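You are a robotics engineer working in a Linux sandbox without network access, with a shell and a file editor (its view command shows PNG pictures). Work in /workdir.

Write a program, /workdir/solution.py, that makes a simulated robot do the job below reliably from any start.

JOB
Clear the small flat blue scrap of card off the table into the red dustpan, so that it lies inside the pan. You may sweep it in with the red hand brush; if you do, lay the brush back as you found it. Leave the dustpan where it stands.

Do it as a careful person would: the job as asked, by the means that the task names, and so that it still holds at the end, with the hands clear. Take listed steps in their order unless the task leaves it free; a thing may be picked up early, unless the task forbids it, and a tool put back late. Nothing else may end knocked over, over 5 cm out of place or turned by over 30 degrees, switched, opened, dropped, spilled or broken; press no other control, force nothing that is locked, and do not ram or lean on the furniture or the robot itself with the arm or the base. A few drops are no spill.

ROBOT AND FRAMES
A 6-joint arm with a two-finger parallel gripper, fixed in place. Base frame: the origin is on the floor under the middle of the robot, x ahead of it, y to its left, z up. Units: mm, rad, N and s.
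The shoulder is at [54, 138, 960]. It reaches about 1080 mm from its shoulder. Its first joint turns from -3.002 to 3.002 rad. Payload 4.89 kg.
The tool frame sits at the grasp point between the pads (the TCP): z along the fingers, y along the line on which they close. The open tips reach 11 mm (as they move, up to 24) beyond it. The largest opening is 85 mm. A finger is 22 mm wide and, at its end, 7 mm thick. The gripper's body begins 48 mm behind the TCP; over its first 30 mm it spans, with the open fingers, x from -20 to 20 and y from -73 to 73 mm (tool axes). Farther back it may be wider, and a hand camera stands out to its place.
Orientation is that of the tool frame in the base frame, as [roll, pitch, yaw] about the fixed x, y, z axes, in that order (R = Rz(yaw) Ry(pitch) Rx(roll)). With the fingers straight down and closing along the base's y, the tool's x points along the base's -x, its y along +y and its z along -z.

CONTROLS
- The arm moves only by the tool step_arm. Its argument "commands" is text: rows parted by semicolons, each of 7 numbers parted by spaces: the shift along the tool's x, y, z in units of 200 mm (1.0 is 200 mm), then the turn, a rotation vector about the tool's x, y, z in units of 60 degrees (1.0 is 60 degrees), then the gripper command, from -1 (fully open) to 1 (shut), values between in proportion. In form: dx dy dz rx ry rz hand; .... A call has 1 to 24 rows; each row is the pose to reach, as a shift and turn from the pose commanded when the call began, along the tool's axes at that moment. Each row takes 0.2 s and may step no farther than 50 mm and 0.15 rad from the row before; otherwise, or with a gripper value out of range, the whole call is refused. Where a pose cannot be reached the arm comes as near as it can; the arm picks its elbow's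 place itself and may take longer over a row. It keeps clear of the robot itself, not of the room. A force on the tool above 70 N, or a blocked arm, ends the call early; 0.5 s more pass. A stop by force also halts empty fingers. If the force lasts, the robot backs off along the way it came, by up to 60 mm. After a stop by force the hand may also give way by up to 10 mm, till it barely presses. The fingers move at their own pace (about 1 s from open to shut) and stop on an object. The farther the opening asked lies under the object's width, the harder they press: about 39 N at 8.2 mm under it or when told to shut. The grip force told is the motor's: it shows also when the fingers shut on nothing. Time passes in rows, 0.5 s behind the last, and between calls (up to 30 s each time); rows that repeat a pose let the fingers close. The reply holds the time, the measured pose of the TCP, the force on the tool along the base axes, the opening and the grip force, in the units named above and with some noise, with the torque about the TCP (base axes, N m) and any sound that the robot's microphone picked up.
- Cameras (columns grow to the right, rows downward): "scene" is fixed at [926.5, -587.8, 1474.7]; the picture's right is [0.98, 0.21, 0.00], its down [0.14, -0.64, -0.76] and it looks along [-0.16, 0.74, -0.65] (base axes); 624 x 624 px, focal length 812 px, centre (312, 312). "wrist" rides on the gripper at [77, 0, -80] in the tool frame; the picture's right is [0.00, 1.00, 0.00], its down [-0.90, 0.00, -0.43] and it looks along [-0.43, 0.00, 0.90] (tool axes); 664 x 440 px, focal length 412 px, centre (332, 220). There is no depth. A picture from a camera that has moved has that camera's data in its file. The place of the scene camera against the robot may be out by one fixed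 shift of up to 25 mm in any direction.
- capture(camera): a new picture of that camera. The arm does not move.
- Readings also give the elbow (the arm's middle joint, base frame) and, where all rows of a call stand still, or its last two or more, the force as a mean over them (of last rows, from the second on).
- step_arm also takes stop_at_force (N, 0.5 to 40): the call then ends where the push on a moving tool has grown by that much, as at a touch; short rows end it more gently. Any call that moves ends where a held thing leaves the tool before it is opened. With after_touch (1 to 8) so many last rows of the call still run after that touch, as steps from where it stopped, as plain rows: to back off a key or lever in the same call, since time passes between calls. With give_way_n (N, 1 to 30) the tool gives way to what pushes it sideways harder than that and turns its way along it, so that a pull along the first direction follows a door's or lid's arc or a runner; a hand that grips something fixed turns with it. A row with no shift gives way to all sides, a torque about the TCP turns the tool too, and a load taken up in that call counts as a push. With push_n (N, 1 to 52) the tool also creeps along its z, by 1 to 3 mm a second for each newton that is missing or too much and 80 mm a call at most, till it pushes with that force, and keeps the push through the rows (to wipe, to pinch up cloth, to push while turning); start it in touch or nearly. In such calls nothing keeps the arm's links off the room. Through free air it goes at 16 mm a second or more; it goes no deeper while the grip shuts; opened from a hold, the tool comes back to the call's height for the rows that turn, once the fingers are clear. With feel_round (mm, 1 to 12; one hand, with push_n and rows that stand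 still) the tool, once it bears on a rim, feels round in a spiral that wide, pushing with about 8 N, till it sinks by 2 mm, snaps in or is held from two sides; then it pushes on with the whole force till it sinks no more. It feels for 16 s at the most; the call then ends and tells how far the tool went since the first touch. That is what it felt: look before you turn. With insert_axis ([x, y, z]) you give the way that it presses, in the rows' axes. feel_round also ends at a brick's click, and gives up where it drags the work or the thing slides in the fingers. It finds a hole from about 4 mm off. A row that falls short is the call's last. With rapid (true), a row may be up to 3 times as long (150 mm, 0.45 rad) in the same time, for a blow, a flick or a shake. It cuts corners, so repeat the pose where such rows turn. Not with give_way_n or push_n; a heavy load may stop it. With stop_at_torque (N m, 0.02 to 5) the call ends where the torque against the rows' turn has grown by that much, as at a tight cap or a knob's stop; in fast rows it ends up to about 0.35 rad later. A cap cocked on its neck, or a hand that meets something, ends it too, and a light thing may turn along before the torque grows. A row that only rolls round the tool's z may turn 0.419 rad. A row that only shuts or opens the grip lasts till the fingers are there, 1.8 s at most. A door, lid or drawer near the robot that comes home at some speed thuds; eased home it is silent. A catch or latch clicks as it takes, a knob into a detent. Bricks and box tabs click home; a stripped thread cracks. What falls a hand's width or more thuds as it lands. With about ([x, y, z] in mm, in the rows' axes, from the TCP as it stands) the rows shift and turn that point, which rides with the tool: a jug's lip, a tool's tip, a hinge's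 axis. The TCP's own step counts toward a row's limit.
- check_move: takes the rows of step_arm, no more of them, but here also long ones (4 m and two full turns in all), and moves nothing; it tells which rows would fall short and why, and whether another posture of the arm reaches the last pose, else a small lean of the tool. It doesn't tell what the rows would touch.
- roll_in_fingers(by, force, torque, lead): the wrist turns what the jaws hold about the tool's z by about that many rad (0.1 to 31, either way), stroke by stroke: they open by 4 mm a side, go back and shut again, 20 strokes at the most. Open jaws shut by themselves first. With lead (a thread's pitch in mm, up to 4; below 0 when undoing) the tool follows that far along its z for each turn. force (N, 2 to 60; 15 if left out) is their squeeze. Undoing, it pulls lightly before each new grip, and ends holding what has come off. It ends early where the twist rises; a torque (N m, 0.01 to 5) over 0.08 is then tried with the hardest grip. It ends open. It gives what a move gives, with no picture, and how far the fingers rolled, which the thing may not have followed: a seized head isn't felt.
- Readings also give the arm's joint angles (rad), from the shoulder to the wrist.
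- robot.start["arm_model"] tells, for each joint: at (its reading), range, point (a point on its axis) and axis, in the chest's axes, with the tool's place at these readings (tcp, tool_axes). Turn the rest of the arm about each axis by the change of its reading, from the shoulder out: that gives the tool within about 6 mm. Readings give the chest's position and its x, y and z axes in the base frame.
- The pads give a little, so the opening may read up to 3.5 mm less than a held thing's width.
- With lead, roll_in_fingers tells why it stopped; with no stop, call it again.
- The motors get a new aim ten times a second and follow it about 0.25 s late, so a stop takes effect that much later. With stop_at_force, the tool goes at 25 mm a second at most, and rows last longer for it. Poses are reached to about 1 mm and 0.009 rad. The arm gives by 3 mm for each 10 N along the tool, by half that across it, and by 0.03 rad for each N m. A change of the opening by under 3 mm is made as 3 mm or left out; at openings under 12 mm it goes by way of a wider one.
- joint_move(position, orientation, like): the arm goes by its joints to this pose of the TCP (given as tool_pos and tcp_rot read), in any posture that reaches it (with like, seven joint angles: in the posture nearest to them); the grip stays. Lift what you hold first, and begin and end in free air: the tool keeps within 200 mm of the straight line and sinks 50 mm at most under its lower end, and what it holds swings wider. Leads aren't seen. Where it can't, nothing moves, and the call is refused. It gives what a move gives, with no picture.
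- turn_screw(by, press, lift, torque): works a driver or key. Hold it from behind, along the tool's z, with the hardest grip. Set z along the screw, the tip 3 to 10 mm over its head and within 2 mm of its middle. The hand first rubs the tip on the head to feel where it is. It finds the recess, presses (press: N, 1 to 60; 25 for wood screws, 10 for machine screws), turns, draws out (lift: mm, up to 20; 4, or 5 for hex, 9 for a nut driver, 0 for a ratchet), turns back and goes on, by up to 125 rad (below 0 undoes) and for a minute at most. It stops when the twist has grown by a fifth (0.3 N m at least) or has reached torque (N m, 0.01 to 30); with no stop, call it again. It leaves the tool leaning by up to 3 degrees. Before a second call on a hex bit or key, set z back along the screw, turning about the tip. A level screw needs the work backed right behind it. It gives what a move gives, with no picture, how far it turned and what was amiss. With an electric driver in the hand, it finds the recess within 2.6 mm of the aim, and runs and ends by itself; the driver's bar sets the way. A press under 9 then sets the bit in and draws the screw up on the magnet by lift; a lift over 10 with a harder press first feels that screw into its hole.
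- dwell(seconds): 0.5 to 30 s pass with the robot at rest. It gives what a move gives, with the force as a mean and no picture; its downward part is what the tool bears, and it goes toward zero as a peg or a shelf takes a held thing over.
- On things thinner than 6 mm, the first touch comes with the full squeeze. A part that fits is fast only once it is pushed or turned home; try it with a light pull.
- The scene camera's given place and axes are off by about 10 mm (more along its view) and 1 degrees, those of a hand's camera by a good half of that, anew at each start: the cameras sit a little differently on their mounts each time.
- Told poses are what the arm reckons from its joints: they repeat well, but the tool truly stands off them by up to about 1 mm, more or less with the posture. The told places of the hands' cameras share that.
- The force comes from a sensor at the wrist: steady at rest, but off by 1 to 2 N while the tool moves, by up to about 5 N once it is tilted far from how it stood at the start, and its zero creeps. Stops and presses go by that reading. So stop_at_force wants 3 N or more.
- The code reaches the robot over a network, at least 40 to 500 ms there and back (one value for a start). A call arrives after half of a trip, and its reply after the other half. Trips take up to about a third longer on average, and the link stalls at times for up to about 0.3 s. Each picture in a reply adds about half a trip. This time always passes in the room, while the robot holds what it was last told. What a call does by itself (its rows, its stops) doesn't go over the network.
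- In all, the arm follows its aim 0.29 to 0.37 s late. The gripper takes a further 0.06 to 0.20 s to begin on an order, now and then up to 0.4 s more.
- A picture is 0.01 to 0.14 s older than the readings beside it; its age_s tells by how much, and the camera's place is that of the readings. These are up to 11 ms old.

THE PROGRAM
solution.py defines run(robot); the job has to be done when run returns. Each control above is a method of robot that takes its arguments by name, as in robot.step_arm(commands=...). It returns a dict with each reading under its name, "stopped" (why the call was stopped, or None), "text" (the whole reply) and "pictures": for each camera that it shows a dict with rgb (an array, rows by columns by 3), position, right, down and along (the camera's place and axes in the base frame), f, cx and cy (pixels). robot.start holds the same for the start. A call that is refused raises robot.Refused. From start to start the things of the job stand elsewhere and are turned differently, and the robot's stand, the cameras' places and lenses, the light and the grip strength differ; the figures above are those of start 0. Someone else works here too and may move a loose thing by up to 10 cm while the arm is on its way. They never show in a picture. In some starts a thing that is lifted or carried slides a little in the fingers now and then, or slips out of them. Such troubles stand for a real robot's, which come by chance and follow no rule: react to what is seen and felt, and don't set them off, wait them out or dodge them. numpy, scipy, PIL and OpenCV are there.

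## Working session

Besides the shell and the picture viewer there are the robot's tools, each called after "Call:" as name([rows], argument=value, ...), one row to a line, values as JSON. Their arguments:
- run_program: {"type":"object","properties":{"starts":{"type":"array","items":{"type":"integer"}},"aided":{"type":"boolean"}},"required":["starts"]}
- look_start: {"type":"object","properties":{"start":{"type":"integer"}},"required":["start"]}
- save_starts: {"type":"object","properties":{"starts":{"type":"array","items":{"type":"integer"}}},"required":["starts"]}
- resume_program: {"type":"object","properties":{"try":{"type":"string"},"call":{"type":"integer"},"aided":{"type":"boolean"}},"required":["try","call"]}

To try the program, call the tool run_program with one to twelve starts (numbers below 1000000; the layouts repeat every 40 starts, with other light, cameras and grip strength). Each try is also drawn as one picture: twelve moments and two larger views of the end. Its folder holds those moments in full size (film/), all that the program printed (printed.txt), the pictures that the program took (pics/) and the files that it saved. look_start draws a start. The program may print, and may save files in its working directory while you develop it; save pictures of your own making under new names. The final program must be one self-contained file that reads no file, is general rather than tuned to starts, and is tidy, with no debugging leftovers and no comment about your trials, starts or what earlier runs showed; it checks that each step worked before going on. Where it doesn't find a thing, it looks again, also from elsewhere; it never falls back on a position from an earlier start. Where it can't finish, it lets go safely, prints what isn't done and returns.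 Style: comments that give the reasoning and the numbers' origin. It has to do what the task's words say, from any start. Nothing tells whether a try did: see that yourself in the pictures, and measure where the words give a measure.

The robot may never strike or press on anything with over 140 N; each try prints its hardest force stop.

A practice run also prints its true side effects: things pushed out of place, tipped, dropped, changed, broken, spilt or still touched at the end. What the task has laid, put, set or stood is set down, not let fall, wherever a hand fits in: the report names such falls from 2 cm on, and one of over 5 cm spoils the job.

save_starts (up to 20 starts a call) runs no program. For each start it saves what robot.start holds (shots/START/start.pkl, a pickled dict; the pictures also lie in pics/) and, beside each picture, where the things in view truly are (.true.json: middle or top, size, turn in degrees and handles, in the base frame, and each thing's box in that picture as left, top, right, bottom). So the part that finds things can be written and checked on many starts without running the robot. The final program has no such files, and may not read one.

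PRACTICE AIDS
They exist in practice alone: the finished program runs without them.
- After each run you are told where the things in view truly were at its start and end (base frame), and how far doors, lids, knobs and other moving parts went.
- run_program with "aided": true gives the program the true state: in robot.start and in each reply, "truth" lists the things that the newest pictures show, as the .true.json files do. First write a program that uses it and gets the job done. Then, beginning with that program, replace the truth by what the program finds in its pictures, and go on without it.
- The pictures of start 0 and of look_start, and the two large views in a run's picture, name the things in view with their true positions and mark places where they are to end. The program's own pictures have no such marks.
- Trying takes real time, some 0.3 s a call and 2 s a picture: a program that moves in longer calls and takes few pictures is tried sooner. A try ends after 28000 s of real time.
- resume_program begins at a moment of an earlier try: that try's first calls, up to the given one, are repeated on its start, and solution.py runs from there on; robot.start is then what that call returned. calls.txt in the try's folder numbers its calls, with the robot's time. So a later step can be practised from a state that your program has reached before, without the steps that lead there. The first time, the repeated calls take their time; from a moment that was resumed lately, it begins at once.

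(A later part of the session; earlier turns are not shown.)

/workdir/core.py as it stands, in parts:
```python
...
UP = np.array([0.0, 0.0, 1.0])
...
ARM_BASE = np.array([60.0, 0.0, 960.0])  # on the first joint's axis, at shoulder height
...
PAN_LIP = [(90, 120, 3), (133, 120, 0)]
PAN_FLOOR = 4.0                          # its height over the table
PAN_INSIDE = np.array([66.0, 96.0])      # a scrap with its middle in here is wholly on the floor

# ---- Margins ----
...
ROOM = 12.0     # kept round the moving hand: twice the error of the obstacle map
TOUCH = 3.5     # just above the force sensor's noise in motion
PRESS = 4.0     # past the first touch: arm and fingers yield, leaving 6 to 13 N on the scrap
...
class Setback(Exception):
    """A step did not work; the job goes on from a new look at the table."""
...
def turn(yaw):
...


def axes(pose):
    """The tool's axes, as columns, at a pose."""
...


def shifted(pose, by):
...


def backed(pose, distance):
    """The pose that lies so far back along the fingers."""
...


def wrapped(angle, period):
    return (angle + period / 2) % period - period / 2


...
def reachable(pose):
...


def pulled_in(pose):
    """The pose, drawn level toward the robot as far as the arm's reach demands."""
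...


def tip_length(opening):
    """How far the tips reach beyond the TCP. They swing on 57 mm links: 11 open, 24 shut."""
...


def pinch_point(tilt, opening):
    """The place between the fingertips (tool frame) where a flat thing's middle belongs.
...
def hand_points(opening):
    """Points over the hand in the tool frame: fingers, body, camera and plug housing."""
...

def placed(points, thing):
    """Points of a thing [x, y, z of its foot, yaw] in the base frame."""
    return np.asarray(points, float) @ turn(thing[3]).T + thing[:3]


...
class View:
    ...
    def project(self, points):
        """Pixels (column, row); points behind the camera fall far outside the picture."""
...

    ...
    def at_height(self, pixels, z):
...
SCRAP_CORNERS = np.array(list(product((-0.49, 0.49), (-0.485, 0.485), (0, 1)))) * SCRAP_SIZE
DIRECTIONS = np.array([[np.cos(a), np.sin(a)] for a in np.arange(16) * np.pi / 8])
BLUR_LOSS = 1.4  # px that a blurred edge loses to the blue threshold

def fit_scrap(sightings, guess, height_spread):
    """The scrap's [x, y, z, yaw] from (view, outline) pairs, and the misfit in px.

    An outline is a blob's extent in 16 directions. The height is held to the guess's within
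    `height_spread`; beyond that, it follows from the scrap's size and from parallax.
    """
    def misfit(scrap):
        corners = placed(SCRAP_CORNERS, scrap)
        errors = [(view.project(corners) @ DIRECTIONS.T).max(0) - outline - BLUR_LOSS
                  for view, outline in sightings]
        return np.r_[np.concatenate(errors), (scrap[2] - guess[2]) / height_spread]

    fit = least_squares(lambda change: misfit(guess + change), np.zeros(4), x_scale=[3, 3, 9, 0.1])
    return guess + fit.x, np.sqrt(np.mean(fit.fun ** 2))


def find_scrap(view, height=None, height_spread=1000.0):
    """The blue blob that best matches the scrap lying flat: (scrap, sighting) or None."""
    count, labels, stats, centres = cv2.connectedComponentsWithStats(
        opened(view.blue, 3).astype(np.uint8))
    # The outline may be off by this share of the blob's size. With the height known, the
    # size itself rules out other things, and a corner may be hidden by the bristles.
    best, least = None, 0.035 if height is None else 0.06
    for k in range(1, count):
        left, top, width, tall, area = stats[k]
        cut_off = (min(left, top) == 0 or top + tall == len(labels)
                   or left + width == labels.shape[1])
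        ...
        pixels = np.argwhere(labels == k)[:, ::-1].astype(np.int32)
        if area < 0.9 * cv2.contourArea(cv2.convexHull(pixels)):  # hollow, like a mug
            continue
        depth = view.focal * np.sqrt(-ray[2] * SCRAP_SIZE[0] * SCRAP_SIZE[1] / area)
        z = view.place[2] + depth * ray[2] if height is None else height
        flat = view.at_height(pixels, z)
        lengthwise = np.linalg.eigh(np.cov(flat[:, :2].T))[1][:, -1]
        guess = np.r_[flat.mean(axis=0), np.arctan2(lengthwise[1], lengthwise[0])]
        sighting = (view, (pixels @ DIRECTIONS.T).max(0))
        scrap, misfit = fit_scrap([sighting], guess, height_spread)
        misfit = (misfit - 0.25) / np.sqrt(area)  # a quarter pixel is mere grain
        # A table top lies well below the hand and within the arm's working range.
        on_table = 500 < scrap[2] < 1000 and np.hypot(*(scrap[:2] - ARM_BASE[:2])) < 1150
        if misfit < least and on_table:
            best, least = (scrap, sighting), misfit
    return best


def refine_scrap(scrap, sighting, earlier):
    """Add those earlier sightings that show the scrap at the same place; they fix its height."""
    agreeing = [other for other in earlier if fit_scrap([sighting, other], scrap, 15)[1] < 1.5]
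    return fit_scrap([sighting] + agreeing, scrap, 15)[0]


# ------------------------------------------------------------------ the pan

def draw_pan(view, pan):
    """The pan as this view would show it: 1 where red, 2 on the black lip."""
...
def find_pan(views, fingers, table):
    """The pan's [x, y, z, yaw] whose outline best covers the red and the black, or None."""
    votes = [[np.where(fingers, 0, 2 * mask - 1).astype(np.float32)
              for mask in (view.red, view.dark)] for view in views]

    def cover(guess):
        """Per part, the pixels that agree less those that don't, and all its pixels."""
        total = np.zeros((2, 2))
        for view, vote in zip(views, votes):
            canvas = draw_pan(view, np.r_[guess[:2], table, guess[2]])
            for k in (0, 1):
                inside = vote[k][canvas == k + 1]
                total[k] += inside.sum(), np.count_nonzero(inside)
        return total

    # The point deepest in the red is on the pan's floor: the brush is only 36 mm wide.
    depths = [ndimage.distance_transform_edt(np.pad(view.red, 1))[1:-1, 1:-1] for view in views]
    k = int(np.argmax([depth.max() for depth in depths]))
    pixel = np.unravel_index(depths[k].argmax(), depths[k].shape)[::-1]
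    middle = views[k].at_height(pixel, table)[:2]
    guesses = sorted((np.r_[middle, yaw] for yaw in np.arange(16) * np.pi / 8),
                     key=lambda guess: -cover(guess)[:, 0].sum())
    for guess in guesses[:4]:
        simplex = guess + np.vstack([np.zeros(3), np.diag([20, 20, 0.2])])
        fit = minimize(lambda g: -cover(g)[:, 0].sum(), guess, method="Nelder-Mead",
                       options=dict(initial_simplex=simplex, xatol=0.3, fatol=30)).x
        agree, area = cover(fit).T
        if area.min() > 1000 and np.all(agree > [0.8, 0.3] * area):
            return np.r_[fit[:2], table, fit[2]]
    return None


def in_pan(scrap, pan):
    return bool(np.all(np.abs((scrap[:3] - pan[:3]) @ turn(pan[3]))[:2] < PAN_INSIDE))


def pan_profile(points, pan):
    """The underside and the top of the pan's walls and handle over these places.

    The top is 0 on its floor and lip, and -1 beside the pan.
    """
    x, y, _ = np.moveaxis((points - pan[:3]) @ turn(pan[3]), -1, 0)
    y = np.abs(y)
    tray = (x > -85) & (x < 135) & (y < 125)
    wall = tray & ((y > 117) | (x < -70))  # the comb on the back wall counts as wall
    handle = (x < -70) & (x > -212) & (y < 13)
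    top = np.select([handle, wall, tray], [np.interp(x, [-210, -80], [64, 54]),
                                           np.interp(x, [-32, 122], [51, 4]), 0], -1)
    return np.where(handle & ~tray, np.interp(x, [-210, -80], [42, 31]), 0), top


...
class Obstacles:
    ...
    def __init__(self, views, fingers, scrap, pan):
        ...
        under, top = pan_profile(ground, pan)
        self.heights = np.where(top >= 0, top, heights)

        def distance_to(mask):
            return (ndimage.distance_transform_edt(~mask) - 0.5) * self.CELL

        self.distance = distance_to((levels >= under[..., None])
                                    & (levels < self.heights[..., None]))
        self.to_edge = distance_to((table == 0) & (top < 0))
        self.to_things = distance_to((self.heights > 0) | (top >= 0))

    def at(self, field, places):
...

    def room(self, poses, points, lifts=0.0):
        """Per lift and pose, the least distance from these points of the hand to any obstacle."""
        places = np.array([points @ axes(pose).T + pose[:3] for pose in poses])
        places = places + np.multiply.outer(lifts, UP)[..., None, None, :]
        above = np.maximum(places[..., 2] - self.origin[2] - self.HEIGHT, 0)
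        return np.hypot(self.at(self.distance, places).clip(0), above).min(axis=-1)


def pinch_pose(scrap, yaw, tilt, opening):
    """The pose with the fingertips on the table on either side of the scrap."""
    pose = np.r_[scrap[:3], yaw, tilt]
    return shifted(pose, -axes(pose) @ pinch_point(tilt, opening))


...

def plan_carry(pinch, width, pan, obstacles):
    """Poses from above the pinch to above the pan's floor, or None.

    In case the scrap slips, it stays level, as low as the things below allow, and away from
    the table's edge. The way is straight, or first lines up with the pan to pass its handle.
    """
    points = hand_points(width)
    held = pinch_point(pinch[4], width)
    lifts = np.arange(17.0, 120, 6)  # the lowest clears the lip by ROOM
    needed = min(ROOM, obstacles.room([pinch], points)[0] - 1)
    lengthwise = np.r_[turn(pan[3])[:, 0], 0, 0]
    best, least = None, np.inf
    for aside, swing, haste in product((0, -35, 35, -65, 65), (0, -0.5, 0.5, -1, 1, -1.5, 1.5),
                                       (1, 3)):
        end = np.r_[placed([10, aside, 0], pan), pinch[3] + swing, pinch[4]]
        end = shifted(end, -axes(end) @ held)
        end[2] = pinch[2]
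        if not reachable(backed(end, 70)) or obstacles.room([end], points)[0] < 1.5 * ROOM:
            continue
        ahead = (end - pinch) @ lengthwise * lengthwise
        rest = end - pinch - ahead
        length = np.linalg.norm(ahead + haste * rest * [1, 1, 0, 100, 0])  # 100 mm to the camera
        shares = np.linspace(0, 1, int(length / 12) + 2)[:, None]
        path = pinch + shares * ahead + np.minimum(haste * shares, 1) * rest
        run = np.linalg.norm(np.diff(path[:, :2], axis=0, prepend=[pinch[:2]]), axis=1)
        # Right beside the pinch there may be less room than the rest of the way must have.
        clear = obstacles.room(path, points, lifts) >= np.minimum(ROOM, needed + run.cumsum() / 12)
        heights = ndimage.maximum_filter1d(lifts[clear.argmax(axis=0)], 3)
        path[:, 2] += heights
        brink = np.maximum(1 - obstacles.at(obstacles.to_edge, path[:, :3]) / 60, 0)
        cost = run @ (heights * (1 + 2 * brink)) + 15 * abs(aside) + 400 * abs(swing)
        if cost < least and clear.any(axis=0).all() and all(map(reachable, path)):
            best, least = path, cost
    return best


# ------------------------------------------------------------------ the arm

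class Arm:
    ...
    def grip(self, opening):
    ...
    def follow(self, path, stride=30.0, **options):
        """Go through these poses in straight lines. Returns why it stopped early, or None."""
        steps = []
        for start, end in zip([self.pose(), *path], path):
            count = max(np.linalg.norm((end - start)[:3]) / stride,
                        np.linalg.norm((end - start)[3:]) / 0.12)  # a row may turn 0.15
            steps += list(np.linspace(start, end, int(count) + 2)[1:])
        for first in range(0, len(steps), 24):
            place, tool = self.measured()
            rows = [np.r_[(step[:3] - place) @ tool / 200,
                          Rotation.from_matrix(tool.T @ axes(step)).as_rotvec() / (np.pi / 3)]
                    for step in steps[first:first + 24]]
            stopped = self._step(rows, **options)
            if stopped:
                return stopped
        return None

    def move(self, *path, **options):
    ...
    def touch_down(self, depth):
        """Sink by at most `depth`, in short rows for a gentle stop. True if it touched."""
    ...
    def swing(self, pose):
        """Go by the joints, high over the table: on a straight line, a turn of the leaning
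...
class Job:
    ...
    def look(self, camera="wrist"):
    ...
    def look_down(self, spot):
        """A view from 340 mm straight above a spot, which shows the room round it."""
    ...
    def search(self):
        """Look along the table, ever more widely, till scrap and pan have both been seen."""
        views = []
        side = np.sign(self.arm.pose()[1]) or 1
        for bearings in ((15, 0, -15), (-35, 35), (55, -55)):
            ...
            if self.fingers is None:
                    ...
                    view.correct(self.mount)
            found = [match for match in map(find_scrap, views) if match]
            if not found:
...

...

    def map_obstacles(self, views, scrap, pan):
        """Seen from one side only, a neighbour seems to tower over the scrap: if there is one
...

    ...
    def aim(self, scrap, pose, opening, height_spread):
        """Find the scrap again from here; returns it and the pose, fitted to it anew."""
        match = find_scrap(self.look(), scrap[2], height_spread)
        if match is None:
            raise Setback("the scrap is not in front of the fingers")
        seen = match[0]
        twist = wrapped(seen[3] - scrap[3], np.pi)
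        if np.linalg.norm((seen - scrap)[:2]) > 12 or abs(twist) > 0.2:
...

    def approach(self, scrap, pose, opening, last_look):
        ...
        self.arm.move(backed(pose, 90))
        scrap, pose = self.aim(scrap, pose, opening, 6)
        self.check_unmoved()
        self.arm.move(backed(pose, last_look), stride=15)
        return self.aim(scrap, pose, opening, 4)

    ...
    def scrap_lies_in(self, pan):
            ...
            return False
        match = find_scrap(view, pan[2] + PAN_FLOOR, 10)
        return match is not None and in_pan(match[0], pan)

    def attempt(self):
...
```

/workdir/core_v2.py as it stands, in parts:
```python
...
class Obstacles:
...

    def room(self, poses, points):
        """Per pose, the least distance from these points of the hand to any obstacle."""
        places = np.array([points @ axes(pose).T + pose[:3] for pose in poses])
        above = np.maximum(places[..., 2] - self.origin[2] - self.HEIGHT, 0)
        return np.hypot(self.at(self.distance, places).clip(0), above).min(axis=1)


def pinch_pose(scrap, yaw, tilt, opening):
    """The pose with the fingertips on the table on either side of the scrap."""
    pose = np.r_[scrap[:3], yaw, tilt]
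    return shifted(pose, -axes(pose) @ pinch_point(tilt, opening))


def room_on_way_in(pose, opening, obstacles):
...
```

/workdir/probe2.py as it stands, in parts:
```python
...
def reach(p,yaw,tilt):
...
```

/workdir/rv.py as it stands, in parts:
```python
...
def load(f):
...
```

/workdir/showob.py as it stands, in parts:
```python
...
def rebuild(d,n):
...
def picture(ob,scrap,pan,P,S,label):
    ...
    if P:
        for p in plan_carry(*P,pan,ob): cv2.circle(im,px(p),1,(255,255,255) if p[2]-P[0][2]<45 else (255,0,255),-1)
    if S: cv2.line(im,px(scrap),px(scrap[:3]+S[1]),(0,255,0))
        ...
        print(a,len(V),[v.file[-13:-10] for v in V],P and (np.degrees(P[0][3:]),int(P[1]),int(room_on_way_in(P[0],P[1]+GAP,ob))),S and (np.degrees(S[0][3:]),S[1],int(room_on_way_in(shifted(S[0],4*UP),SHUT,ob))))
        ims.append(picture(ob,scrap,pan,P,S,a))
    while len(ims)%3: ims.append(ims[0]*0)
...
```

View /tmp/a.png

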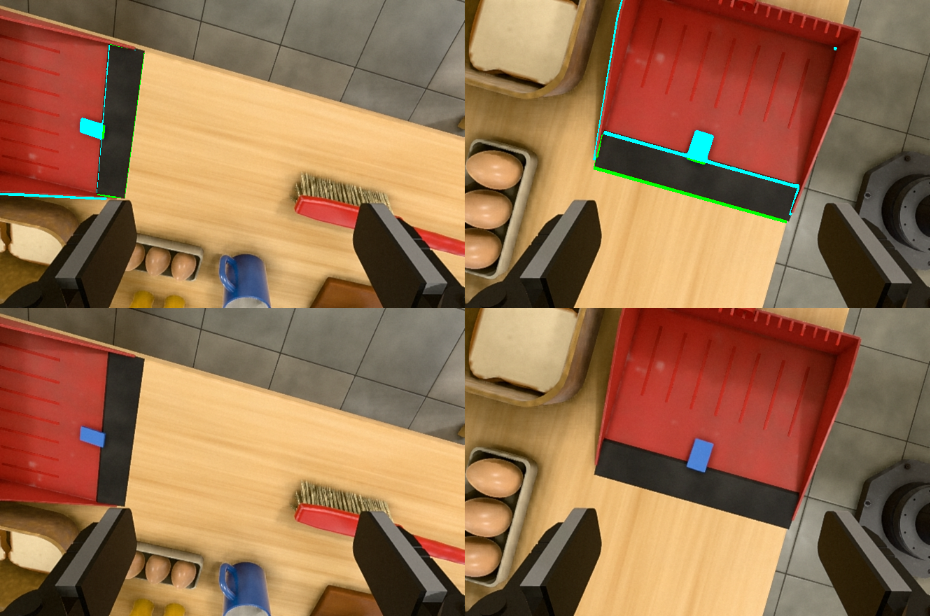

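```bash
cd /workdir && python - <<'E'
s=open('core.py').read()
def rep(a,b):
    global s
    assert s.count(a)==1,(s.count(a),a)
    s=s.replace(a,b)
rep('''    """The pan's [x, y, z, yaw] whose outline best covers the red and the black, or None."""
''','''    """The pan's [x, y, z, yaw] whose outline best covers the red and the black, or None.

    `table` is a rough height to start from; the pan's size gives a better one.
    """
''')
rep("draw_pan(view, np.r_[guess[:2], table, guess[2]])","draw_pan(view, guess)")
rep("middle = views[k].at_height(pixel, table)[:2]","middle = views[k].at_height(pixel, table)")
rep("np.vstack([np.zeros(3), np.diag([20, 20, 0.2])])","np.vstack([np.zeros(4), np.diag([20, 20, -10, 0.2])])")
rep("            return np.r_[fit[:2], table, fit[2]]\n","            return fit\n")
open('core.py','w').write(s)
E
cat > t.py <<'E'
from showob import *
import time,re,os
from multiprocessing import Pool
def one(d):
    V,fing,scrap,pan=rebuild(d,1); k=int(re.search(r'start(\d+)',d).group(1))%40
    T=json.load(open(glob.glob(f'shots/{k}/**/*scene.true.json',recursive=True)[0]))
    T=T if isinstance(T,list) else T.get('things',T)
    top=[t for t in T if 'dustpan' in str(t) and 'top' in t][0]['top']
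    out=[]
    for dz in (-20,0,20):
        t=time.time(); p=find_pan(V[:4],fing,scrap[2]+dz); out.append(None if p is None else (p[:3]-top+[0,0,5]).round())
    return d[5:],'scrap z %.0f'%(scrap[2]-860),'old',(pan[:2]-top[:2]).round(),*out,'%.1f'%(time.time()-t)
import json
with Pool(4) as P:
    for r in P.map(one,sorted(glob.glob('runs/007*')+glob.glob('runs/008*')+glob.glob('runs/011*'))): print(*r)
E
python t.py
```

```text
007_start1 scrap z -7 old [ 1. -5.] [-2. -5.  1.] [-2. -4.  0.] [-2. -4.  1.] 0.6
007_start13 scrap z 1 old [-0. -1.] [-0. -1.  0.] [-0. -1.  0.] [-0. -1.  1.] 0.6
007_start14 scrap z 7 old [-5.  4.] [-4.  1. -2.] [-4.  2.  1.] [-5.  2.  0.] 0.6
007_start27 scrap z -6 old [-1.  1.] [-3.  1.  2.] [-3.  1.  1.] [-2.  1.  1.] 0.6
007_start7 scrap z -4 old [ 1. -4.] [ 0. -4. -1.] [ 1. -3. -2.] [ 0. -4. -1.] 0.5
007_start8 scrap z 4 old [0. 1.] [ 2. -1. -1.] [1. 0. 1.] [ 2. -1. -0.] 0.7
008_start13 scrap z 3 old [-0. -1.] [ 0.  0. -0.] [ 0.  0. -0.] [ 0. -0.  0.] 0.8
008_start42 scrap z 3 old [ 3. -1.] [ 4. -1. -1.] [ 4. -1. -0.] [ 4. -1. -0.] 0.3
008_start44 scrap z 2 old [-0.  1.] [ 0.  1. -1.] [ 0.  1. -1.] [ 1.  1. -1.] 0.5
008_start51 scrap z -7 old [-1. -3.] [-5. -0.  3.] [-5. -0.  3.] [-5. -0.  3.] 0.5
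008_start58 scrap z -4 old [-1. -3.] [-2. -1. -1.] [-2. -2. -1.] [-2. -2. -1.] 0.5
008_start60 scrap z -14 old [ 1. -6.] [-4. -3.  3.] [-4. -3.  3.] [-5. -3.  5.] 0.7
008_start65 scrap z -4 old [-3. -1.] [-5. -1. -0.] [-6. -2.  2.] [-4. -1. -0.] 0.5
008_start66 scrap z 3 old [1. 4.] [ 2.  4. -0.] [ 2.  3. -0.] [ 2.  3. -1.] 0.6
011_start0 scrap z -4 old [-2. -1.] [-3. -1.  2.] [-3. -0.  0.] [-3. -1.  2.] 0.6
011_start14 scrap z 8 old [-6.  5.] [-4.  1. -2.] [-5.  1. -0.] [-5.  1. -0.] 0.6
011_start19 scrap z -7 old [ 0. -1.] [-2. -0.  1.] [-2. -0.  1.] [-2. -0.  2.] 0.2
011_start23 scrap z 3 old [-4. -4.] [-3. -3. -1.] [-3. -4. -1.] [-3. -4. -1.] 0.4
011_start28 scrap z -6 old [ 0. -2.] [-1. -2. -2.] [-1. -1. -2.] [-2. -1.  0.] 0.6
011_start41 scrap z -5 old [ 1. -3.] [-1. -3.  2.] [-1. -3.  2.] [-1. -3.  2.] 0.2
011_start47 scrap z -5 old [1. 0.] [-1.  1.  1.] [-1.  1.  2.] [-1.  1.  2.] 0.5
011_start66 scrap z 2 old [2. 3.] [ 2.  3. -0.] [2. 3. 0.] [ 3.  3. -0.] 0.3
011_start69 scrap z -1 old [-1. -1.] [-1. -1.  1.] [-1. -1.  0.] [-1. -1.  1.] 0.5
011_start8 scrap z 4 old [0. 1.] [ 2. -1. -1.] [ 2. -1. -0.] [ 1. -1. -0.] 0.2
```

```bash
cd /workdir && python - <<'E'
s=open('core.py').read()
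def rep(a,b):
    global s
    assert s.count(a)==1,(s.count(a),a)
    s=s.replace(a,b)
def between(a,b,new):
    global s
    i=s.index(a); j=s.index(b,i); s=s[:i]+new+s[j:]
between("def fit_scrap(","    count, labels, stats",'''def fit_scrap(view, pixels, guess, height_spread):
    """The scrap's [x, y, z, yaw] that best matches a blob's outline, and the misfit in px.

    The outline is the blob's extent in 16 directions. The height is held to the guess's
    within `height_spread`; beyond that, it follows from the scrap's size.
    """
    outline = (pixels @ DIRECTIONS.T).max(0) + BLUR_LOSS

    def misfit(change):
        corners = view.project(placed(SCRAP_CORNERS, guess + change))
        return np.r_[(corners @ DIRECTIONS.T).max(0) - outline, change[2] / height_spread]

    fit = least_squares(misfit, np.zeros(4), x_scale=[3, 3, 9, 0.1])
    return guess + fit.x, np.sqrt(np.mean(fit.fun ** 2))


def find_scrap(view, height=None, height_spread=1000.0):
    """The [x, y, z, yaw] of the blue blob that best matches the scrap lying flat, or None."""
''')
rep("        sighting = (view, (pixels @ DIRECTIONS.T).max(0))\n        scrap, misfit = fit_scrap([sighting], guess, height_spread)\n",
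    "        scrap, misfit = fit_scrap(view, pixels, guess, height_spread)\n")
rep("best, least = (scrap, sighting), misfit","best, least = scrap, misfit")
between("def refine_scrap(","# ------------------------------------------------------------------ the pan","")
rep("PAN_INSIDE = np.array([66.0, 96.0])      # a scrap with its middle in here is wholly on the floor\n",
    "# A scrap whose middle is between these corners lies on the floor, well behind the lip.\nPAN_INSIDE = np.array([[-66.0, -96.0], [55.0, 96.0]])\n")
rep("    return bool(np.all(np.abs((scrap[:3] - pan[:3]) @ turn(pan[3]))[:2] < PAN_INSIDE))\n",
    "    place = ((scrap[:3] - pan[:3]) @ turn(pan[3]))[:2]\n    return bool(np.all((PAN_INSIDE[0] < place) & (place < PAN_INSIDE[1])))\n")
between("            found = [match for match in map(find_scrap, views) if match]","    def map_obstacles(",'''            scrap = next((found for found in map(find_scrap, views) if found is not None), None)
            if scrap is None:
                scrap = self.search_hidden(views)
            pan = None if scrap is None else find_pan(views, self.fingers, scrap[2])
            if pan is not None:
                return views, scrap, pan
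        raise Setback("the scrap and the dustpan were not both found")

    def search_hidden(self, views):
        """Brush and pan may hide the scrap from the robot's side: look down from above, first
        where the scene camera shows it, then along the far end of the arm's reach."""
        hint = find_scrap(self.look("scene"))
        spots = [] if hint is None else [hint]
        spots += [ARM_BASE + turn(bearing) @ [1000, 0, -100] for bearing in (0.4, 0, -0.4)]
        for spot in spots:
            views.append(self.look_down(spot))
            scrap = find_scrap(views[-1])
            if scrap is not None:
                return scrap
        return None

    def survey(self):
        """Where scrap and pan are now, and the views that show it."""
        self.scene = self.look("scene")
        views, rough, pan = self.search()
        views.append(self.look_down(np.r_[rough[:2], pan[2]]))
        scrap = find_scrap(views[-1], pan[2], 3)  # the pan tells the table's height to 3 mm
        if scrap is None:
            raise Setback("the scrap is no longer where it was seen")
        return views, scrap, pan

''')
rep('''        match = find_scrap(self.look(), scrap[2], height_spread)
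        if match is None:
            raise Setback("the scrap is not in front of the fingers")
        seen = match[0]
''','''        seen = find_scrap(self.look(), scrap[2], height_spread)
        if seen is None:
            raise Setback("the scrap is not in front of the fingers")
''')
rep('''        match = find_scrap(view, pan[2] + PAN_FLOOR, 10)
        return match is not None and in_pan(match[0], pan)
''','''        scrap = find_scrap(view, pan[2] + PAN_FLOOR, 3)
        return scrap is not None and in_pan(scrap, pan)
''')
rep("scrap, pose = self.aim(scrap, pose, opening, 6)","scrap, pose = self.aim(scrap, pose, opening, 3)")
rep("return self.aim(scrap, pose, opening, 4)","return self.aim(scrap, pose, opening, 3)")
open('core.py','w').write(s)
E
cat core.py tail.py > solution.py; python -c "import solution"; grep -n "match\|sighting" core.py
```

```text
218:    are the pixels that stay colourless while the table passes behind them; matching their
254:    """The scrap's [x, y, z, yaw] that best matches a blob's outline, and the misfit in px.
270:    """The [x, y, z, yaw] of the blue blob that best matches the scrap lying flat, or None."""
```

Call:
run_program(starts=[19,28,66,98,88,45,43,46,50,52])

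```text
start 19: the program ran to its end; ended at 142 s after 80 calls; force stops 0; side effects: none; picture: runs/015_start19/film.png
truly, at the start (base frame, mm): mosquito mat middle [966.0, 103.0, 862.0], turned 87.0 degrees; dustpan top [900.0, -70.0, 865.0], turned 90.0 degrees
truly, at the end (base frame, mm): mosquito mat middle [900.0, -58.0, 866.0], turned 88.0 degrees; dustpan top [900.0, -70.0, 865.0], turned 90.0 degrees; dustpan middle [900.0, -108.0, 892.0], turned 90.0 degrees; slice of bread middle [1133.0, -64.0, 873.0]; bread basket middle [1135.0, -120.0, 897.0], turned -90.0 degrees; egg middle [1120.0, 94.0, 885.0], turned 1.0 degrees; egg middle [1120.0, 140.0, 885.0], turned 1.0 degrees; slice of bread middle [1132.0, -177.0, 873.0]; egg tray middle [1120.0, 140.0, 871.0], turned -90.0 degrees; egg middle [1120.0, 186.0, 885.0], turned -1.0 degrees; blue mug middle [1103.0, 286.0, 906.0], turned -130.0 degrees
truly, parts that move: nutcracker lever turns from -100 (shut) to 6 (open) degrees: -100 at the start, -100 to -100 on the way, -100 at the end
Drawing the scrap into the open first.
Drawing the scrap into the open first.
Done: the scrap lies inside the dustpan.

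start 28: the program ran to its end; ended at 96 s after 60 calls; force stops 0; side effects: none; picture: runs/015_start28/film.png
truly, at the start (base frame, mm): mosquito mat middle [978.0, 174.0, 862.0], turned 39.0 degrees; dustpan top [900.0, -120.0, 865.0], turned 90.0 degrees
truly, at the end (base frame, mm): mosquito mat middle [897.0, -110.0, 866.0], turned 40.0 degrees; dustpan top [900.0, -120.0, 865.0], turned 90.0 degrees; dustpan middle [900.0, -158.0, 892.0], turned 90.0 degrees; slice of bread middle [1133.0, -114.0, 873.0]; bread basket middle [1135.0, -170.0, 897.0], turned -90.0 degrees; egg middle [1120.0, 44.0, 885.0], turned 1.0 degrees; slice of bread middle [1132.0, -227.0, 873.0]; egg middle [1120.0, 90.0, 885.0], turned 1.0 degrees; egg tray middle [1120.0, 90.0, 871.0], turned -90.0 degrees; egg middle [1120.0, 136.0, 885.0], turned -1.0 degrees; nutcracker lever middle [1120.0, -406.0, 1070.0], turned to -100.0 degrees (shut -100.0, open 6.0); blue mug middle [1103.0, 236.0, 906.0], turned -130.0 degrees
truly, parts that move: nutcracker lever turns from -100 (shut) to 6 (open) degrees: -100 at the start, -100 to -100 on the way, -100 at the end
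Drawing the scrap into the open first.
Done: the scrap lies inside the dustpan.

start 66: the program ran to its end; ended at 216 s after 138 calls; force stops 0; side effects: none; picture: runs/015_start66/film.png
truly, at the start (base frame, mm): mosquito mat middle [936.0, 289.0, 862.0], turned -171.0 degrees; dustpan top [924.0, -51.0, 865.0], turned -91.0 degrees
truly, at the end (base frame, mm): mosquito mat middle [891.0, -57.0, 866.0], turned 180.0 degrees; dustpan top [924.0, -51.0, 865.0], turned -91.0 degrees; dustpan middle [925.0, -13.0, 892.0], turned -91.0 degrees; bread basket middle [1185.0, -70.0, 897.0], turned -90.0 degrees; slice of bread middle [1183.0, -14.0, 873.0]; egg middle [1170.0, 144.0, 885.0], turned 1.0 degrees; slice of bread middle [1182.0, -127.0, 873.0]; egg middle [1170.0, 190.0, 885.0], turned 1.0 degrees; nutcracker lever middle [1170.0, -306.0, 1070.0], turned to -100.0 degrees (shut -100.0, open 6.0); egg tray middle [1170.0, 190.0, 871.0], turned -90.0 degrees
truly, parts that move: nutcracker lever turns from -100 (shut) to 6 (open) degrees: -100 at the start, -100 to -100 on the way, -100 at the end
Drawing the scrap into the open first.
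Drawing the scrap into the open first.
Setback: a move did not arrive (stopped in row 12: the held thing left the tool; the commanded pose is now the measured one).
Drawing the scrap into the open first.
Done: the scrap lies inside the dustpan.

start 98: the program ran to its end; ended at 48 s after 37 calls; force stops 0; side effects: mosquito mat was dropped, not set down; picture: runs/015_start98/film.png
truly, at the start (base frame, mm): mosquito mat middle [797.0, 60.0, 862.0], turned 86.0 degrees; dustpan top [884.0, -186.0, 865.0], turned -88.0 degrees
truly, at the end (base frame, mm): mosquito mat middle [862.0, -131.0, 865.0], turned 85.0 degrees; dustpan top [884.0, -186.0, 865.0], turned -88.0 degrees; dustpan middle [883.0, -148.0, 892.0], turned -88.0 degrees; bread basket middle [1135.0, -170.0, 897.0], turned -90.0 degrees; slice of bread middle [1133.0, -114.0, 873.0]; egg middle [1120.0, 44.0, 885.0], turned 1.0 degrees; slice of bread middle [1132.0, -227.0, 873.0]; egg middle [1120.0, 90.0, 885.0], turned 1.0 degrees; egg tray middle [1120.0, 90.0, 871.0], turned -90.0 degrees; egg middle [1120.0, 136.0, 885.0], turned -1.0 degrees
Setback: a move did not arrive (stopped in row 22: the held thing left the tool; the commanded pose is now the measured one).
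Done: the scrap lies inside the dustpan.

start 88: the program ran to its end; ended at 130 s after 81 calls; force stops 0; side effects: none; picture: runs/015_start88/film.png
truly, at the start (base frame, mm): mosquito mat middle [856.0, 381.0, 862.0], turned -124.0 degrees; dustpan top [890.0, -166.0, 865.0], turned -93.0 degrees
truly, at the end (base frame, mm): mosquito mat middle [857.0, -176.0, 866.0], turned -96.0 degrees; dustpan top [890.0, -166.0, 865.0], turned -93.0 degrees; dustpan middle [892.0, -128.0, 892.0], turned -93.0 degrees; bread basket middle [1135.0, -120.0, 897.0], turned -90.0 degrees; slice of bread middle [1132.0, -177.0, 873.0]; slice of bread middle [1133.0, -64.0, 873.0]; egg middle [1120.0, 94.0, 885.0], turned 1.0 degrees; egg middle [1120.0, 140.0, 885.0], turned 1.0 degrees; egg tray middle [1120.0, 140.0, 871.0], turned -90.0 degrees; toaster browning dial middle [1262.0, -70.0, 898.0], turned to 100.0 degrees (shut 0.0, open 250.0); toaster cancel button middle [1265.0, -10.0, 898.0], slid to -0.0 (shut 0.0, open 2.0); egg middle [1120.0, 186.0, 885.0], turned -1.0 degrees
truly, parts that move: nutcracker lever turns from -100 (shut) to 6 (open) degrees: -100 at the start, -100 to -100 on the way, -100 at the end; toaster cancel button slides from 0 (shut) to 2 (open) mm: -0 at the start, -0 to -0 on the way, -0 at the end; toaster browning dial turns from 0 (shut) to 250 (open) degrees: 100 at the start, 100 to 100 on the way, 100 at the end
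Drawing the scrap into the open first.
Setback: the scrap has been moved.
Drawing the scrap into the open first.
Done: the scrap lies inside the dustpan.

start 45: the program ran to its end; ended at 143 s after 89 calls; force stops 0; side effects: none; picture: runs/015_start45/film.png
truly, at the start (base frame, mm): mosquito mat middle [853.0, 220.0, 862.0], turned 91.0 degrees; dustpan top [850.0, -120.0, 865.0], turned 90.0 degrees; dustpan middle [850.0, -158.0, 892.0], turned 90.0 degrees
truly, at the end (base frame, mm): mosquito mat middle [854.0, -108.0, 866.0], turned 93.0 degrees; dustpan top [850.0, -120.0, 865.0], turned 90.0 degrees; dustpan middle [850.0, -158.0, 892.0], turned 90.0 degrees; bread basket middle [1085.0, -170.0, 897.0], turned -90.0 degrees; slice of bread middle [1083.0, -114.0, 873.0]; slice of bread middle [1082.0, -227.0, 873.0]; egg tray middle [1070.0, 90.0, 871.0], turned -90.0 degrees; egg middle [1070.0, 136.0, 885.0], turned -1.0 degrees
truly, parts that move: nutcracker lever turns from -100 (shut) to 6 (open) degrees: -100 at the start, -100 to -100 on the way, -100 at the end
Drawing the scrap into the open first.
Setback: a move did not arrive (stopped in row 5: the held thing left the tool; the commanded pose is now the measured one).
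Done: the scrap lies inside the dustpan.

start 43: the program ran to its end; ended at 95 s after 66 calls; force stops 0; side effects: none; picture: runs/015_start43/film.png
truly, at the start (base frame, mm): mosquito mat middle [846.0, 225.0, 862.0], turned -88.0 degrees; dustpan top [900.0, -70.0, 865.0], turned 90.0 degrees; dustpan middle [900.0, -108.0, 892.0], turned 90.0 degrees
truly, at the end (base frame, mm): mosquito mat middle [896.0, -65.0, 866.0], turned -89.0 degrees; dustpan top [900.0, -70.0, 865.0], turned 90.0 degrees; dustpan middle [900.0, -108.0, 892.0], turned 90.0 degrees; bread basket middle [1135.0, -120.0, 897.0], turned -90.0 degrees; slice of bread middle [1133.0, -64.0, 873.0]; slice of bread middle [1132.0, -177.0, 873.0]; egg middle [1120.0, 94.0, 885.0], turned 1.0 degrees; egg middle [1120.0, 140.0, 885.0], turned 1.0 degrees; egg tray middle [1120.0, 140.0, 871.0], turned -90.0 degrees
Setback: a move did not arrive (stopped in row 4: the held thing left the tool; the commanded pose is now the measured one).
Done: the scrap lies inside the dustpan.

start 46: the program ran to its end; ended at 86 s after 59 calls; force stops 0; side effects: none; picture: runs/015_start46/film.png
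truly, at the start (base frame, mm): mosquito mat middle [915.0, 233.0, 862.0], turned 130.0 degrees; dustpan top [850.0, -70.0, 865.0], turned 90.0 degrees; dustpan middle [850.0, -108.0, 892.0], turned 90.0 degrees
truly, at the end (base frame, mm): mosquito mat middle [848.0, -55.0, 866.0], turned 131.0 degrees; dustpan top [850.0, -70.0, 865.0], turned 90.0 degrees; dustpan middle [850.0, -108.0, 892.0], turned 90.0 degrees; bread basket middle [1085.0, -120.0, 897.0], turned -90.0 degrees; slice of bread middle [1083.0, -64.0, 873.0]; slice of bread middle [1082.0, -177.0, 873.0]; nutcracker lever middle [1070.0, -356.0, 1070.0], turned to -100.0 degrees (shut -100.0, open 6.0); egg middle [1070.0, 94.0, 885.0], turned 1.0 degrees; egg middle [1070.0, 140.0, 885.0], turned 1.0 degrees; egg tray middle [1070.0, 140.0, 871.0], turned -90.0 degrees; toaster browning dial middle [1212.0, -70.0, 898.0], turned to 100.0 degrees (shut 0.0, open 250.0); egg middle [1070.0, 186.0, 885.0], turned -1.0 degrees; toaster cancel button middle [1215.0, -10.0, 898.0], slid to -0.0 (shut 0.0, open 2.0)
truly, parts that move: nutcracker lever turns from -100 (shut) to 6 (open) degrees: -100 at the start, -100 to -100 on the way, -100 at the end; toaster cancel button slides from 0 (shut) to 2 (open) mm: -0 at the start, -0 to -0 on the way, -0 at the end; egg boiler lid turns from 0 (shut) to 100 (open) degrees: -0 at the start, -0 to -0 on the way, -0 at the end; toaster browning dial turns from 0 (shut) to 250 (open) degrees: 100 at the start, 100 to 100 on the way, 100 at the end
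Drawing the scrap into the open first.
Done: the scrap lies inside the dustpan.

start 50: the program ran to its end; ended at 115 s after 59 calls; force stops 0; side effects: none; picture: runs/015_start50/film.png
truly, at the start (base frame, mm): mosquito mat middle [954.0, 174.0, 862.0], turned -84.0 degrees; dustpan top [950.0, -70.0, 865.0], turned 90.0 degrees
truly, at the end (base frame, mm): mosquito mat middle [917.0, -62.0, 866.0], turned -84.0 degrees; dustpan top [950.0, -70.0, 865.0], turned 90.0 degrees; dustpan middle [950.0, -108.0, 892.0], turned 90.0 degrees; bread basket middle [1185.0, -120.0, 897.0], turned -90.0 degrees; slice of bread middle [1183.0, -64.0, 873.0]; slice of bread middle [1182.0, -177.0, 873.0]; nutcracker lever middle [1170.0, -356.0, 1070.0], turned to -100.0 degrees (shut -100.0, open 6.0)
truly, parts that move: nutcracker lever turns from -100 (shut) to 6 (open) degrees: -100 at the start, -100 to -100 on the way, -100 at the end
Drawing the scrap into the open first.
Done: the scrap lies inside the dustpan.

start 52: the program ran to its end; ended at 59 s after 36 calls; force stops 0; side effects: none; picture: runs/015_start52/film.png
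truly, at the start (base frame, mm): mosquito mat middle [843.0, 303.0, 862.0], turned -2.0 degrees; dustpan top [900.0, -20.0, 865.0], turned 90.0 degrees
truly, at the end (base frame, mm): mosquito mat middle [901.0, -11.0, 866.0], turned -2.0 degrees; dustpan top [900.0, -20.0, 865.0], turned 90.0 degrees; dustpan middle [900.0, -58.0, 892.0], turned 90.0 degrees; bread basket middle [1135.0, -70.0, 897.0], turned -90.0 degrees; slice of bread middle [1133.0, -14.0, 873.0]; slice of bread middle [1132.0, -127.0, 873.0]; egg middle [1120.0, 144.0, 885.0], turned 1.0 degrees; egg middle [1120.0, 190.0, 885.0], turned 1.0 degrees; egg tray middle [1120.0, 190.0, 871.0], turned -90.0 degrees; egg middle [1120.0, 236.0, 885.0], turned -1.0 degrees
truly, parts that move: nutcracker lever turns from -100 (shut) to 6 (open) degrees: -100 at the start, -100 to -100 on the way, -100 at the end
Done: the scrap lies inside the dustpan.
```

```bash
cd /workdir && python summ.py 015; python - <<'E'
import glob,re
out=[]
for d in sorted(glob.glob('runs/00[78]*')+glob.glob('runs/01[15]*')):
    for l in open(d+'/log.txt'):
        n=re.findall(r'-?\d+\.?\d*',l)
        if l.startswith(' picked'): z=float(n[3])
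        if l.startswith(' set'): out.append(round(float(n[3])-z,1))
print(sorted(out))
E
cat > probe6.py <<'E'


# PROBE: heights of the pan by touch
def run(robot):
    job=Job(robot); arm=job.arm
    views,scrap,pan=job.survey(); yaw=wrapped(pan[3],np.pi); side=np.sign((ARM_BASE-pan[:3])@turn(pan[3])[:,1])
    first=True; out=[]
    for x,y,h in [(-150,70,0),(-80,60,50),(-74,60,50),(-80,-30,50),(-66,45,50),(-20,50,4),(20,40,4),(-100,0,56),(-190,0,62),(95,40,4)]:
        pose=np.r_[placed([x,side*y,h+tip_length(0)],pan),yaw+(np.pi/2 if x<-60 and x>-90 else 0),0]
        if x<-60 and x>-90: pose[3]=yaw
        top=pose.copy(); top[2]=pan[2]+110
        if first: arm.swing(pulled_in(backed(pose,200))); arm.grip(0); first=False
        arm.move(top,shifted(pose,10*UP)); t=arm.touch_down(20); r=robot.dwell(seconds=0.5)
        out.append((x,y,t,round(r['tool_pos'][2]-tip_length(0)-860,1),r['force'][2])); arm.move(top)
    print(out)
E
cat core.py probe6.py > solution.py
```

```text
19 | S(968,101,860) pinch y-4 t12 w35 r34 slide y0 t12 d(-71,71) r44 Fz13.4 | S(1018,88,862) slide y-135 t-24 d(-121,70) r19 Fz13.0 | S(897,160,857) pinch y88 t0 w22 r64 grip 22.1/18.8N lift17 set
28 | S(980,176,861) pinch y39 t18 w22 r25 slide y0 t12 d(-97,-26) r30 Fz12.6 | S(882,150,859) pinch y38 t0 w22 r67 grip 22.1/17.4N lift17 set
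43 | S(846,230,862) pinch y-87 t0 w22 r47 grip 22.0/20.7N lift17 SLIP | S(852,200,864) pinch y-88 t0 w22 r42 grip 22.0/20.3N lift17 set
45 | S(855,215,862) pinch y-87 t-24 w22 r28 slide y-75 t-24 d(-61,-35) r31 Fz7.9 | S(796,182,861) pinch y-89 t0 w22 r40 grip 22.0/19.4N lift17 SLIP | S(799,164,861) pinch y-88 t0 w22 r40 grip 22.0/19.6N lift17 set
46 | S(915,229,864) pinch y40 t6 w35 r29 slide y0 t12 d(-35,-20) r30 Fz5.2 | S(887,216,861) pinch y-50 t0 w22 r35 grip 22.1/20.9N lift17 set
50 | S(954,176,859) pinch y6 t12 w35 r75 slide y0 t12 d(-68,18) r72 Fz5.8 | S(888,194,859) pinch y-86 t0 w22 r59 grip 21.8/18.6N lift17 set
52 | S(841,302,862) pinch y-3 t0 w22 r31 grip 22.0/18.4N lift17 set
66 | S(933,287,862) pinch y8 t12 w22 r24 slide y0 t12 d(-68,-18) r25 Fz5.6 | S(896,357,861) pinch y-0 t18 w22 r23 slide y0 t24 d(-26,-97) r29 Fz9.8 | S(871,260,862) pinch y3 t0 w22 r41 grip 22.0/17.5N lift65 SLIP | S(883,92,862) slide y0 t0 d(0,140) r13 Fz13.8 | S(884,224,863) pinch y88 t0 w35 r31 grip 34.8/17.9N lift77 set
88 | S(854,380,859) pinch y-31 t24 w35 r8 slide y-150 t-36 d(-36,-135) r24 | S(856,458,863) pinch y-35 t24 w35 r10 slide y180 t-24 d(-35,-61) r23 Fz6.7 | S(823,398,862) pinch y-35 t0 w35 r14 grip 34.8/17.5N lift65 set
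98 | S(796,62,862) pinch y-4 t0 w35 r22 grip 34.8/17.5N lift71 SLIP | S(862,-136,862)
[3.5, 3.6, 3.6, 3.7, 3.7, 3.7, 3.7, 3.7, 3.7, 3.8, 3.8, 3.8, 3.8, 3.9, 3.9, 3.9, 3.9, 4.0, 4.0, 4.0, 4.0, 4.1, 4.1, 4.1, 4.2, 4.2, 4.2, 4.2, 4.4]
```

Call:
run_program(starts=[14,44])

```text
start 14: the program ran to its end; ended at 82 s after 51 calls; force stops 0; side effects: none; picture: runs/016_start14/film.png
truly, at the start (base frame, mm): mosquito mat middle [760.0, 206.0, 862.0], turned -133.0 degrees; dustpan top [831.0, -167.0, 865.0], turned -87.0 degrees
truly, at the end (base frame, mm): mosquito mat middle [760.0, 206.0, 862.0], turned -133.0 degrees; dustpan top [831.0, -167.0, 865.0], turned -87.0 degrees; dustpan middle [828.0, -129.0, 892.0], turned -87.0 degrees; bread basket middle [1085.0, -170.0, 897.0], turned -90.0 degrees
truly, parts that move: nutcracker lever turns from -100 (shut) to 6 (open) degrees: -100 at the start, -100 to -100 on the way, -100 at the end
[(-150, 70, True, np.float64(-0.1), -0.1), (-80, 60, True, np.float64(47.8), 0.5), (-74, 60, True, np.float64(47.8), 0.3), (-80, -30, True, np.float64(47.8), 0.4), (-66, 45, False, np.float64(40.9), -0.2), (-20, 50, True, np.float64(3.3), 0.1), (20, 40, True, np.float64(3.7), 0.0), (-100, 0, True, np.float64(55.2), -0.1), (-190, 0, True, np.float64(58.0), 1.1), (95, 40, True, np.float64(7.5), -0.4)]

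start 44: the program ran to its end; ended at 88 s after 51 calls; force stops 0; side effects: none; picture: runs/016_start44/film.png
truly, at the start (base frame, mm): mosquito mat middle [802.0, 207.0, 862.0], turned -24.0 degrees; dustpan top [892.0, -32.0, 865.0], turned -85.0 degrees; dustpan middle [889.0, 6.0, 892.0], turned -85.0 degrees
truly, at the end (base frame, mm): mosquito mat middle [802.0, 207.0, 862.0], turned -24.0 degrees; dustpan top [892.0, -32.0, 865.0], turned -84.0 degrees; dustpan middle [888.0, 5.0, 892.0], turned -84.0 degrees; lever nutcracker middle [1120.0, -450.0, 897.0], turned 0.0 degrees
[(-150, 70, True, np.float64(0.6), 0.6), (-80, 60, True, np.float64(48.8), 1.0), (-74, 60, True, np.float64(48.6), 0.6), (-80, -30, True, np.float64(48.7), 1.2), (-66, 45, False, np.float64(40.1), 0.0), (-20, 50, True, np.float64(4.3), 0.4), (20, 40, True, np.float64(4.6), 0.4), (-100, 0, True, np.float64(55.9), 0.6), (-190, 0, True, np.float64(60.1), 1.6), (95, 40, True, np.float64(8.1), 0.4)]
```

```bash
cd /workdir && python - <<'E'
s=open('core.py').read()
def rep(a,b):
    global s
    assert s.count(a)==1,(s.count(a),a)
    s=s.replace(a,b)
def between(a,b,new):
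    global s
    i=s.index(a); j=s.index(b,i); s=s[:i]+new+s[j:]
rep("""    top = np.select([handle, wall, tray], [np.interp(x, [-210, -80], [64, 54]),
                                           np.interp(x, [-32, 122], [51, 4]), 0], -1)
""","""    top = np.select([handle, wall, tray], [np.interp(x, [-210, -80], [64, 55]),
                                           np.interp(x, [-32, 122], [PAN_WALL, 8]), 0], -1)
""")
rep("PAN_FLOOR = 4.0                          # its height over the table\n",
    "PAN_FLOOR, PAN_WALL = 4.0, 48.0          # their heights over the table, by touch\n")
rep("TOUCH = 3.5 ","SKIM = 4.0      # over the pan, whose heights are exact: so no slip into it falls over 50\nLIFT = 15.0     # the least height of carrying, twice that of the pan's lip\nTOUCH = 3.5 ")
rep('''        self.to_edge = distance_to(''','''        # How high the hand has to pass at each place, keeping two cells to the side.
        self.skyline = ndimage.grey_dilation(
            (self.heights > 0) * (self.heights + np.where(top >= 0, SKIM, ROOM)),
            footprint=np.hypot(*np.mgrid[-2:3, -2:3]) < 2.5)
        self.to_edge = distance_to(''')
between("    def room(self, poses","def pinch_pose(",'''    def room(self, poses, points):
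        """Per pose, the least distance from these points of the hand to any obstacle."""
        places = carried(points, poses)
        above = np.maximum(places[..., 2] - self.origin[2] - self.HEIGHT, 0)
        return np.hypot(self.at(self.distance, places).clip(0), above).min(axis=1)

    def lift(self, poses, points):
        """Per pose, how far it must rise for these points of the hand to pass over everything."""
        places = carried(points, poses)
        return (self.origin[2] + self.at(self.skyline, places) - places[..., 2]).max(axis=1)


''')
rep('''def placed(points, thing):''','''def carried(points, poses):
    """Points of the hand in the base frame, at each of these poses."""
    return np.array([points @ axes(pose).T + pose[:3] for pose in poses])


def placed(points, thing):''')
between("def plan_carry(","# ------------------------------------------------------------------ the arm",'''def plan_carry(pinch, width, pan, obstacles):
    """Poses from above the pinch to above the pan's floor, or None.

    In case the scrap slips, it stays level, as low as the things below allow, and away from
    the table's edge. The way is straight, or first lines up with the pan to pass its handle.
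    """
    held = pinch_point(pinch[4], width)
    scrap_rim = held + 18 * DIRECTIONS @ axes(pinch)[:2]
    points = np.vstack([hand_points(width), scrap_rim])
    lengthwise = np.r_[turn(pan[3])[:, 0], 0, 0]
    best, least = None, np.inf
    for aside, swing, haste in product((0, -35, 35, -60, 60), (0, -0.5, 0.5, -1, 1, -1.5, 1.5),
                                       (1, 3, 6)):
        end = np.r_[placed([10, aside, 0], pan), pinch[3] + swing, pinch[4]]
        end = shifted(end, -axes(end) @ held)
        end[2] = pinch[2]
        if not reachable(backed(end, 70)) or obstacles.room([end], points)[0] < 1.5 * ROOM:
            continue
        # Sideways shift and turn are done `haste` times as early as the move along the pan.
        ahead = (end - pinch) @ lengthwise * lengthwise
        rest = end - pinch - ahead
        knee = pinch + rest + ahead / haste
        path = np.array(in_steps([pinch, knee, end], 12))
        heights = ndimage.maximum_filter1d(obstacles.lift(path, points).clip(LIFT), 3)
        path[:, 2] += heights
        run = np.linalg.norm(np.diff(path[:, :2], axis=0, prepend=[pinch[:2]]), axis=1)
        brink = np.maximum(1 - obstacles.at(obstacles.to_edge, path[:, :3]) / 60, 0)
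        too_high = heights > PAN_WALL + SKIM + 1
        cost = run @ (heights * (1 + 2 * brink + 5 * too_high)) + 15 * abs(aside) + 400 * abs(swing)
        if cost < least and all(map(reachable, path)):
            best, least = path, cost
    return best


''')
rep('''def wrapped(angle, period):''','''def in_steps(path, stride):
    """The path with poses added, so that no step exceeds the stride or 0.12 rad."""
    steps = [path[0]]
    for start, end in zip(path, path[1:]):
        count = max(np.linalg.norm((end - start)[:3]) / stride,
                    np.linalg.norm((end - start)[3:]) / 0.12)  # a row may turn 0.15
        steps += list(np.linspace(start, end, int(count) + 2)[1:])
    return steps


def wrapped(angle, period):''')
between("        steps = []\n        for start, end in zip([self.pose()","        for first in range(0, len(steps), 24):","        steps = in_steps([self.pose(), *path], stride)[1:]\n")
open('core.py','w').write(s)
t=open('showob.py').read()
t=t.replace("(255,255,255) if p[2]-P[0][2]<45 else (255,0,255)","(255,255,255) if p[2]-P[0][2]<25 else (255,0,255) if p[2]-P[0][2]<53 else (0,0,255)")
t=t.replace("        ims.append(picture","        if P: C=plan_carry(*P,pan,ob); print('   ',np.degrees(C[-1,3]-C[0,3]).round(),C[:,2]-P[0][2])\n        ims.append(picture")
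open('showob.py','w').write(t)
E
ls runs/015_start{66,88,98}/*.pkl runs/011_start{14,8,66}/*.pkl runs/008_start44/*.pkl | tr '\n' ' '
```

```text
runs/008_start44/obst1.pkl runs/008_start44/obst2.pkl runs/011_start14/obst1.pkl runs/011_start14/obst2.pkl runs/011_start14/obst3.pkl runs/011_start14/obst4.pkl runs/011_start66/obst1.pkl runs/011_start66/obst10.pkl runs/011_start66/obst2.pkl runs/011_start66/obst3.pkl runs/011_start66/obst4.pkl runs/011_start66/obst5.pkl runs/011_start66/obst6.pkl runs/011_start66/obst7.pkl runs/011_start66/obst8.pkl runs/011_start66/obst9.pkl runs/011_start8/obst1.pkl runs/011_start8/obst2.pkl runs/011_start8/obst3.pkl runs/011_start8/obst4.pkl runs/011_start8/obst5.pkl runs/011_start8/obst6.pkl runs/015_start66/obst1.pkl runs/015_start66/obst10.pkl runs/015_start66/obst2.pkl runs/015_start66/obst3.pkl runs/015_start66/obst4.pkl runs/015_start66/obst5.pkl runs/015_start66/obst6.pkl runs/015_start66/obst7.pkl runs/015_start66/obst8.pkl runs/015_start66/obst9.pkl runs/015_start88/obst1.pkl runs/015_start88/obst2.pkl runs/015_start88/obst3.pkl runs/015_start88/obst4.pkl runs/015_start88/obst5.pkl runs/015_start88/obst6.pkl runs/015_start98/obst1.pkl runs/015_start98/obst2.pkl 
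```

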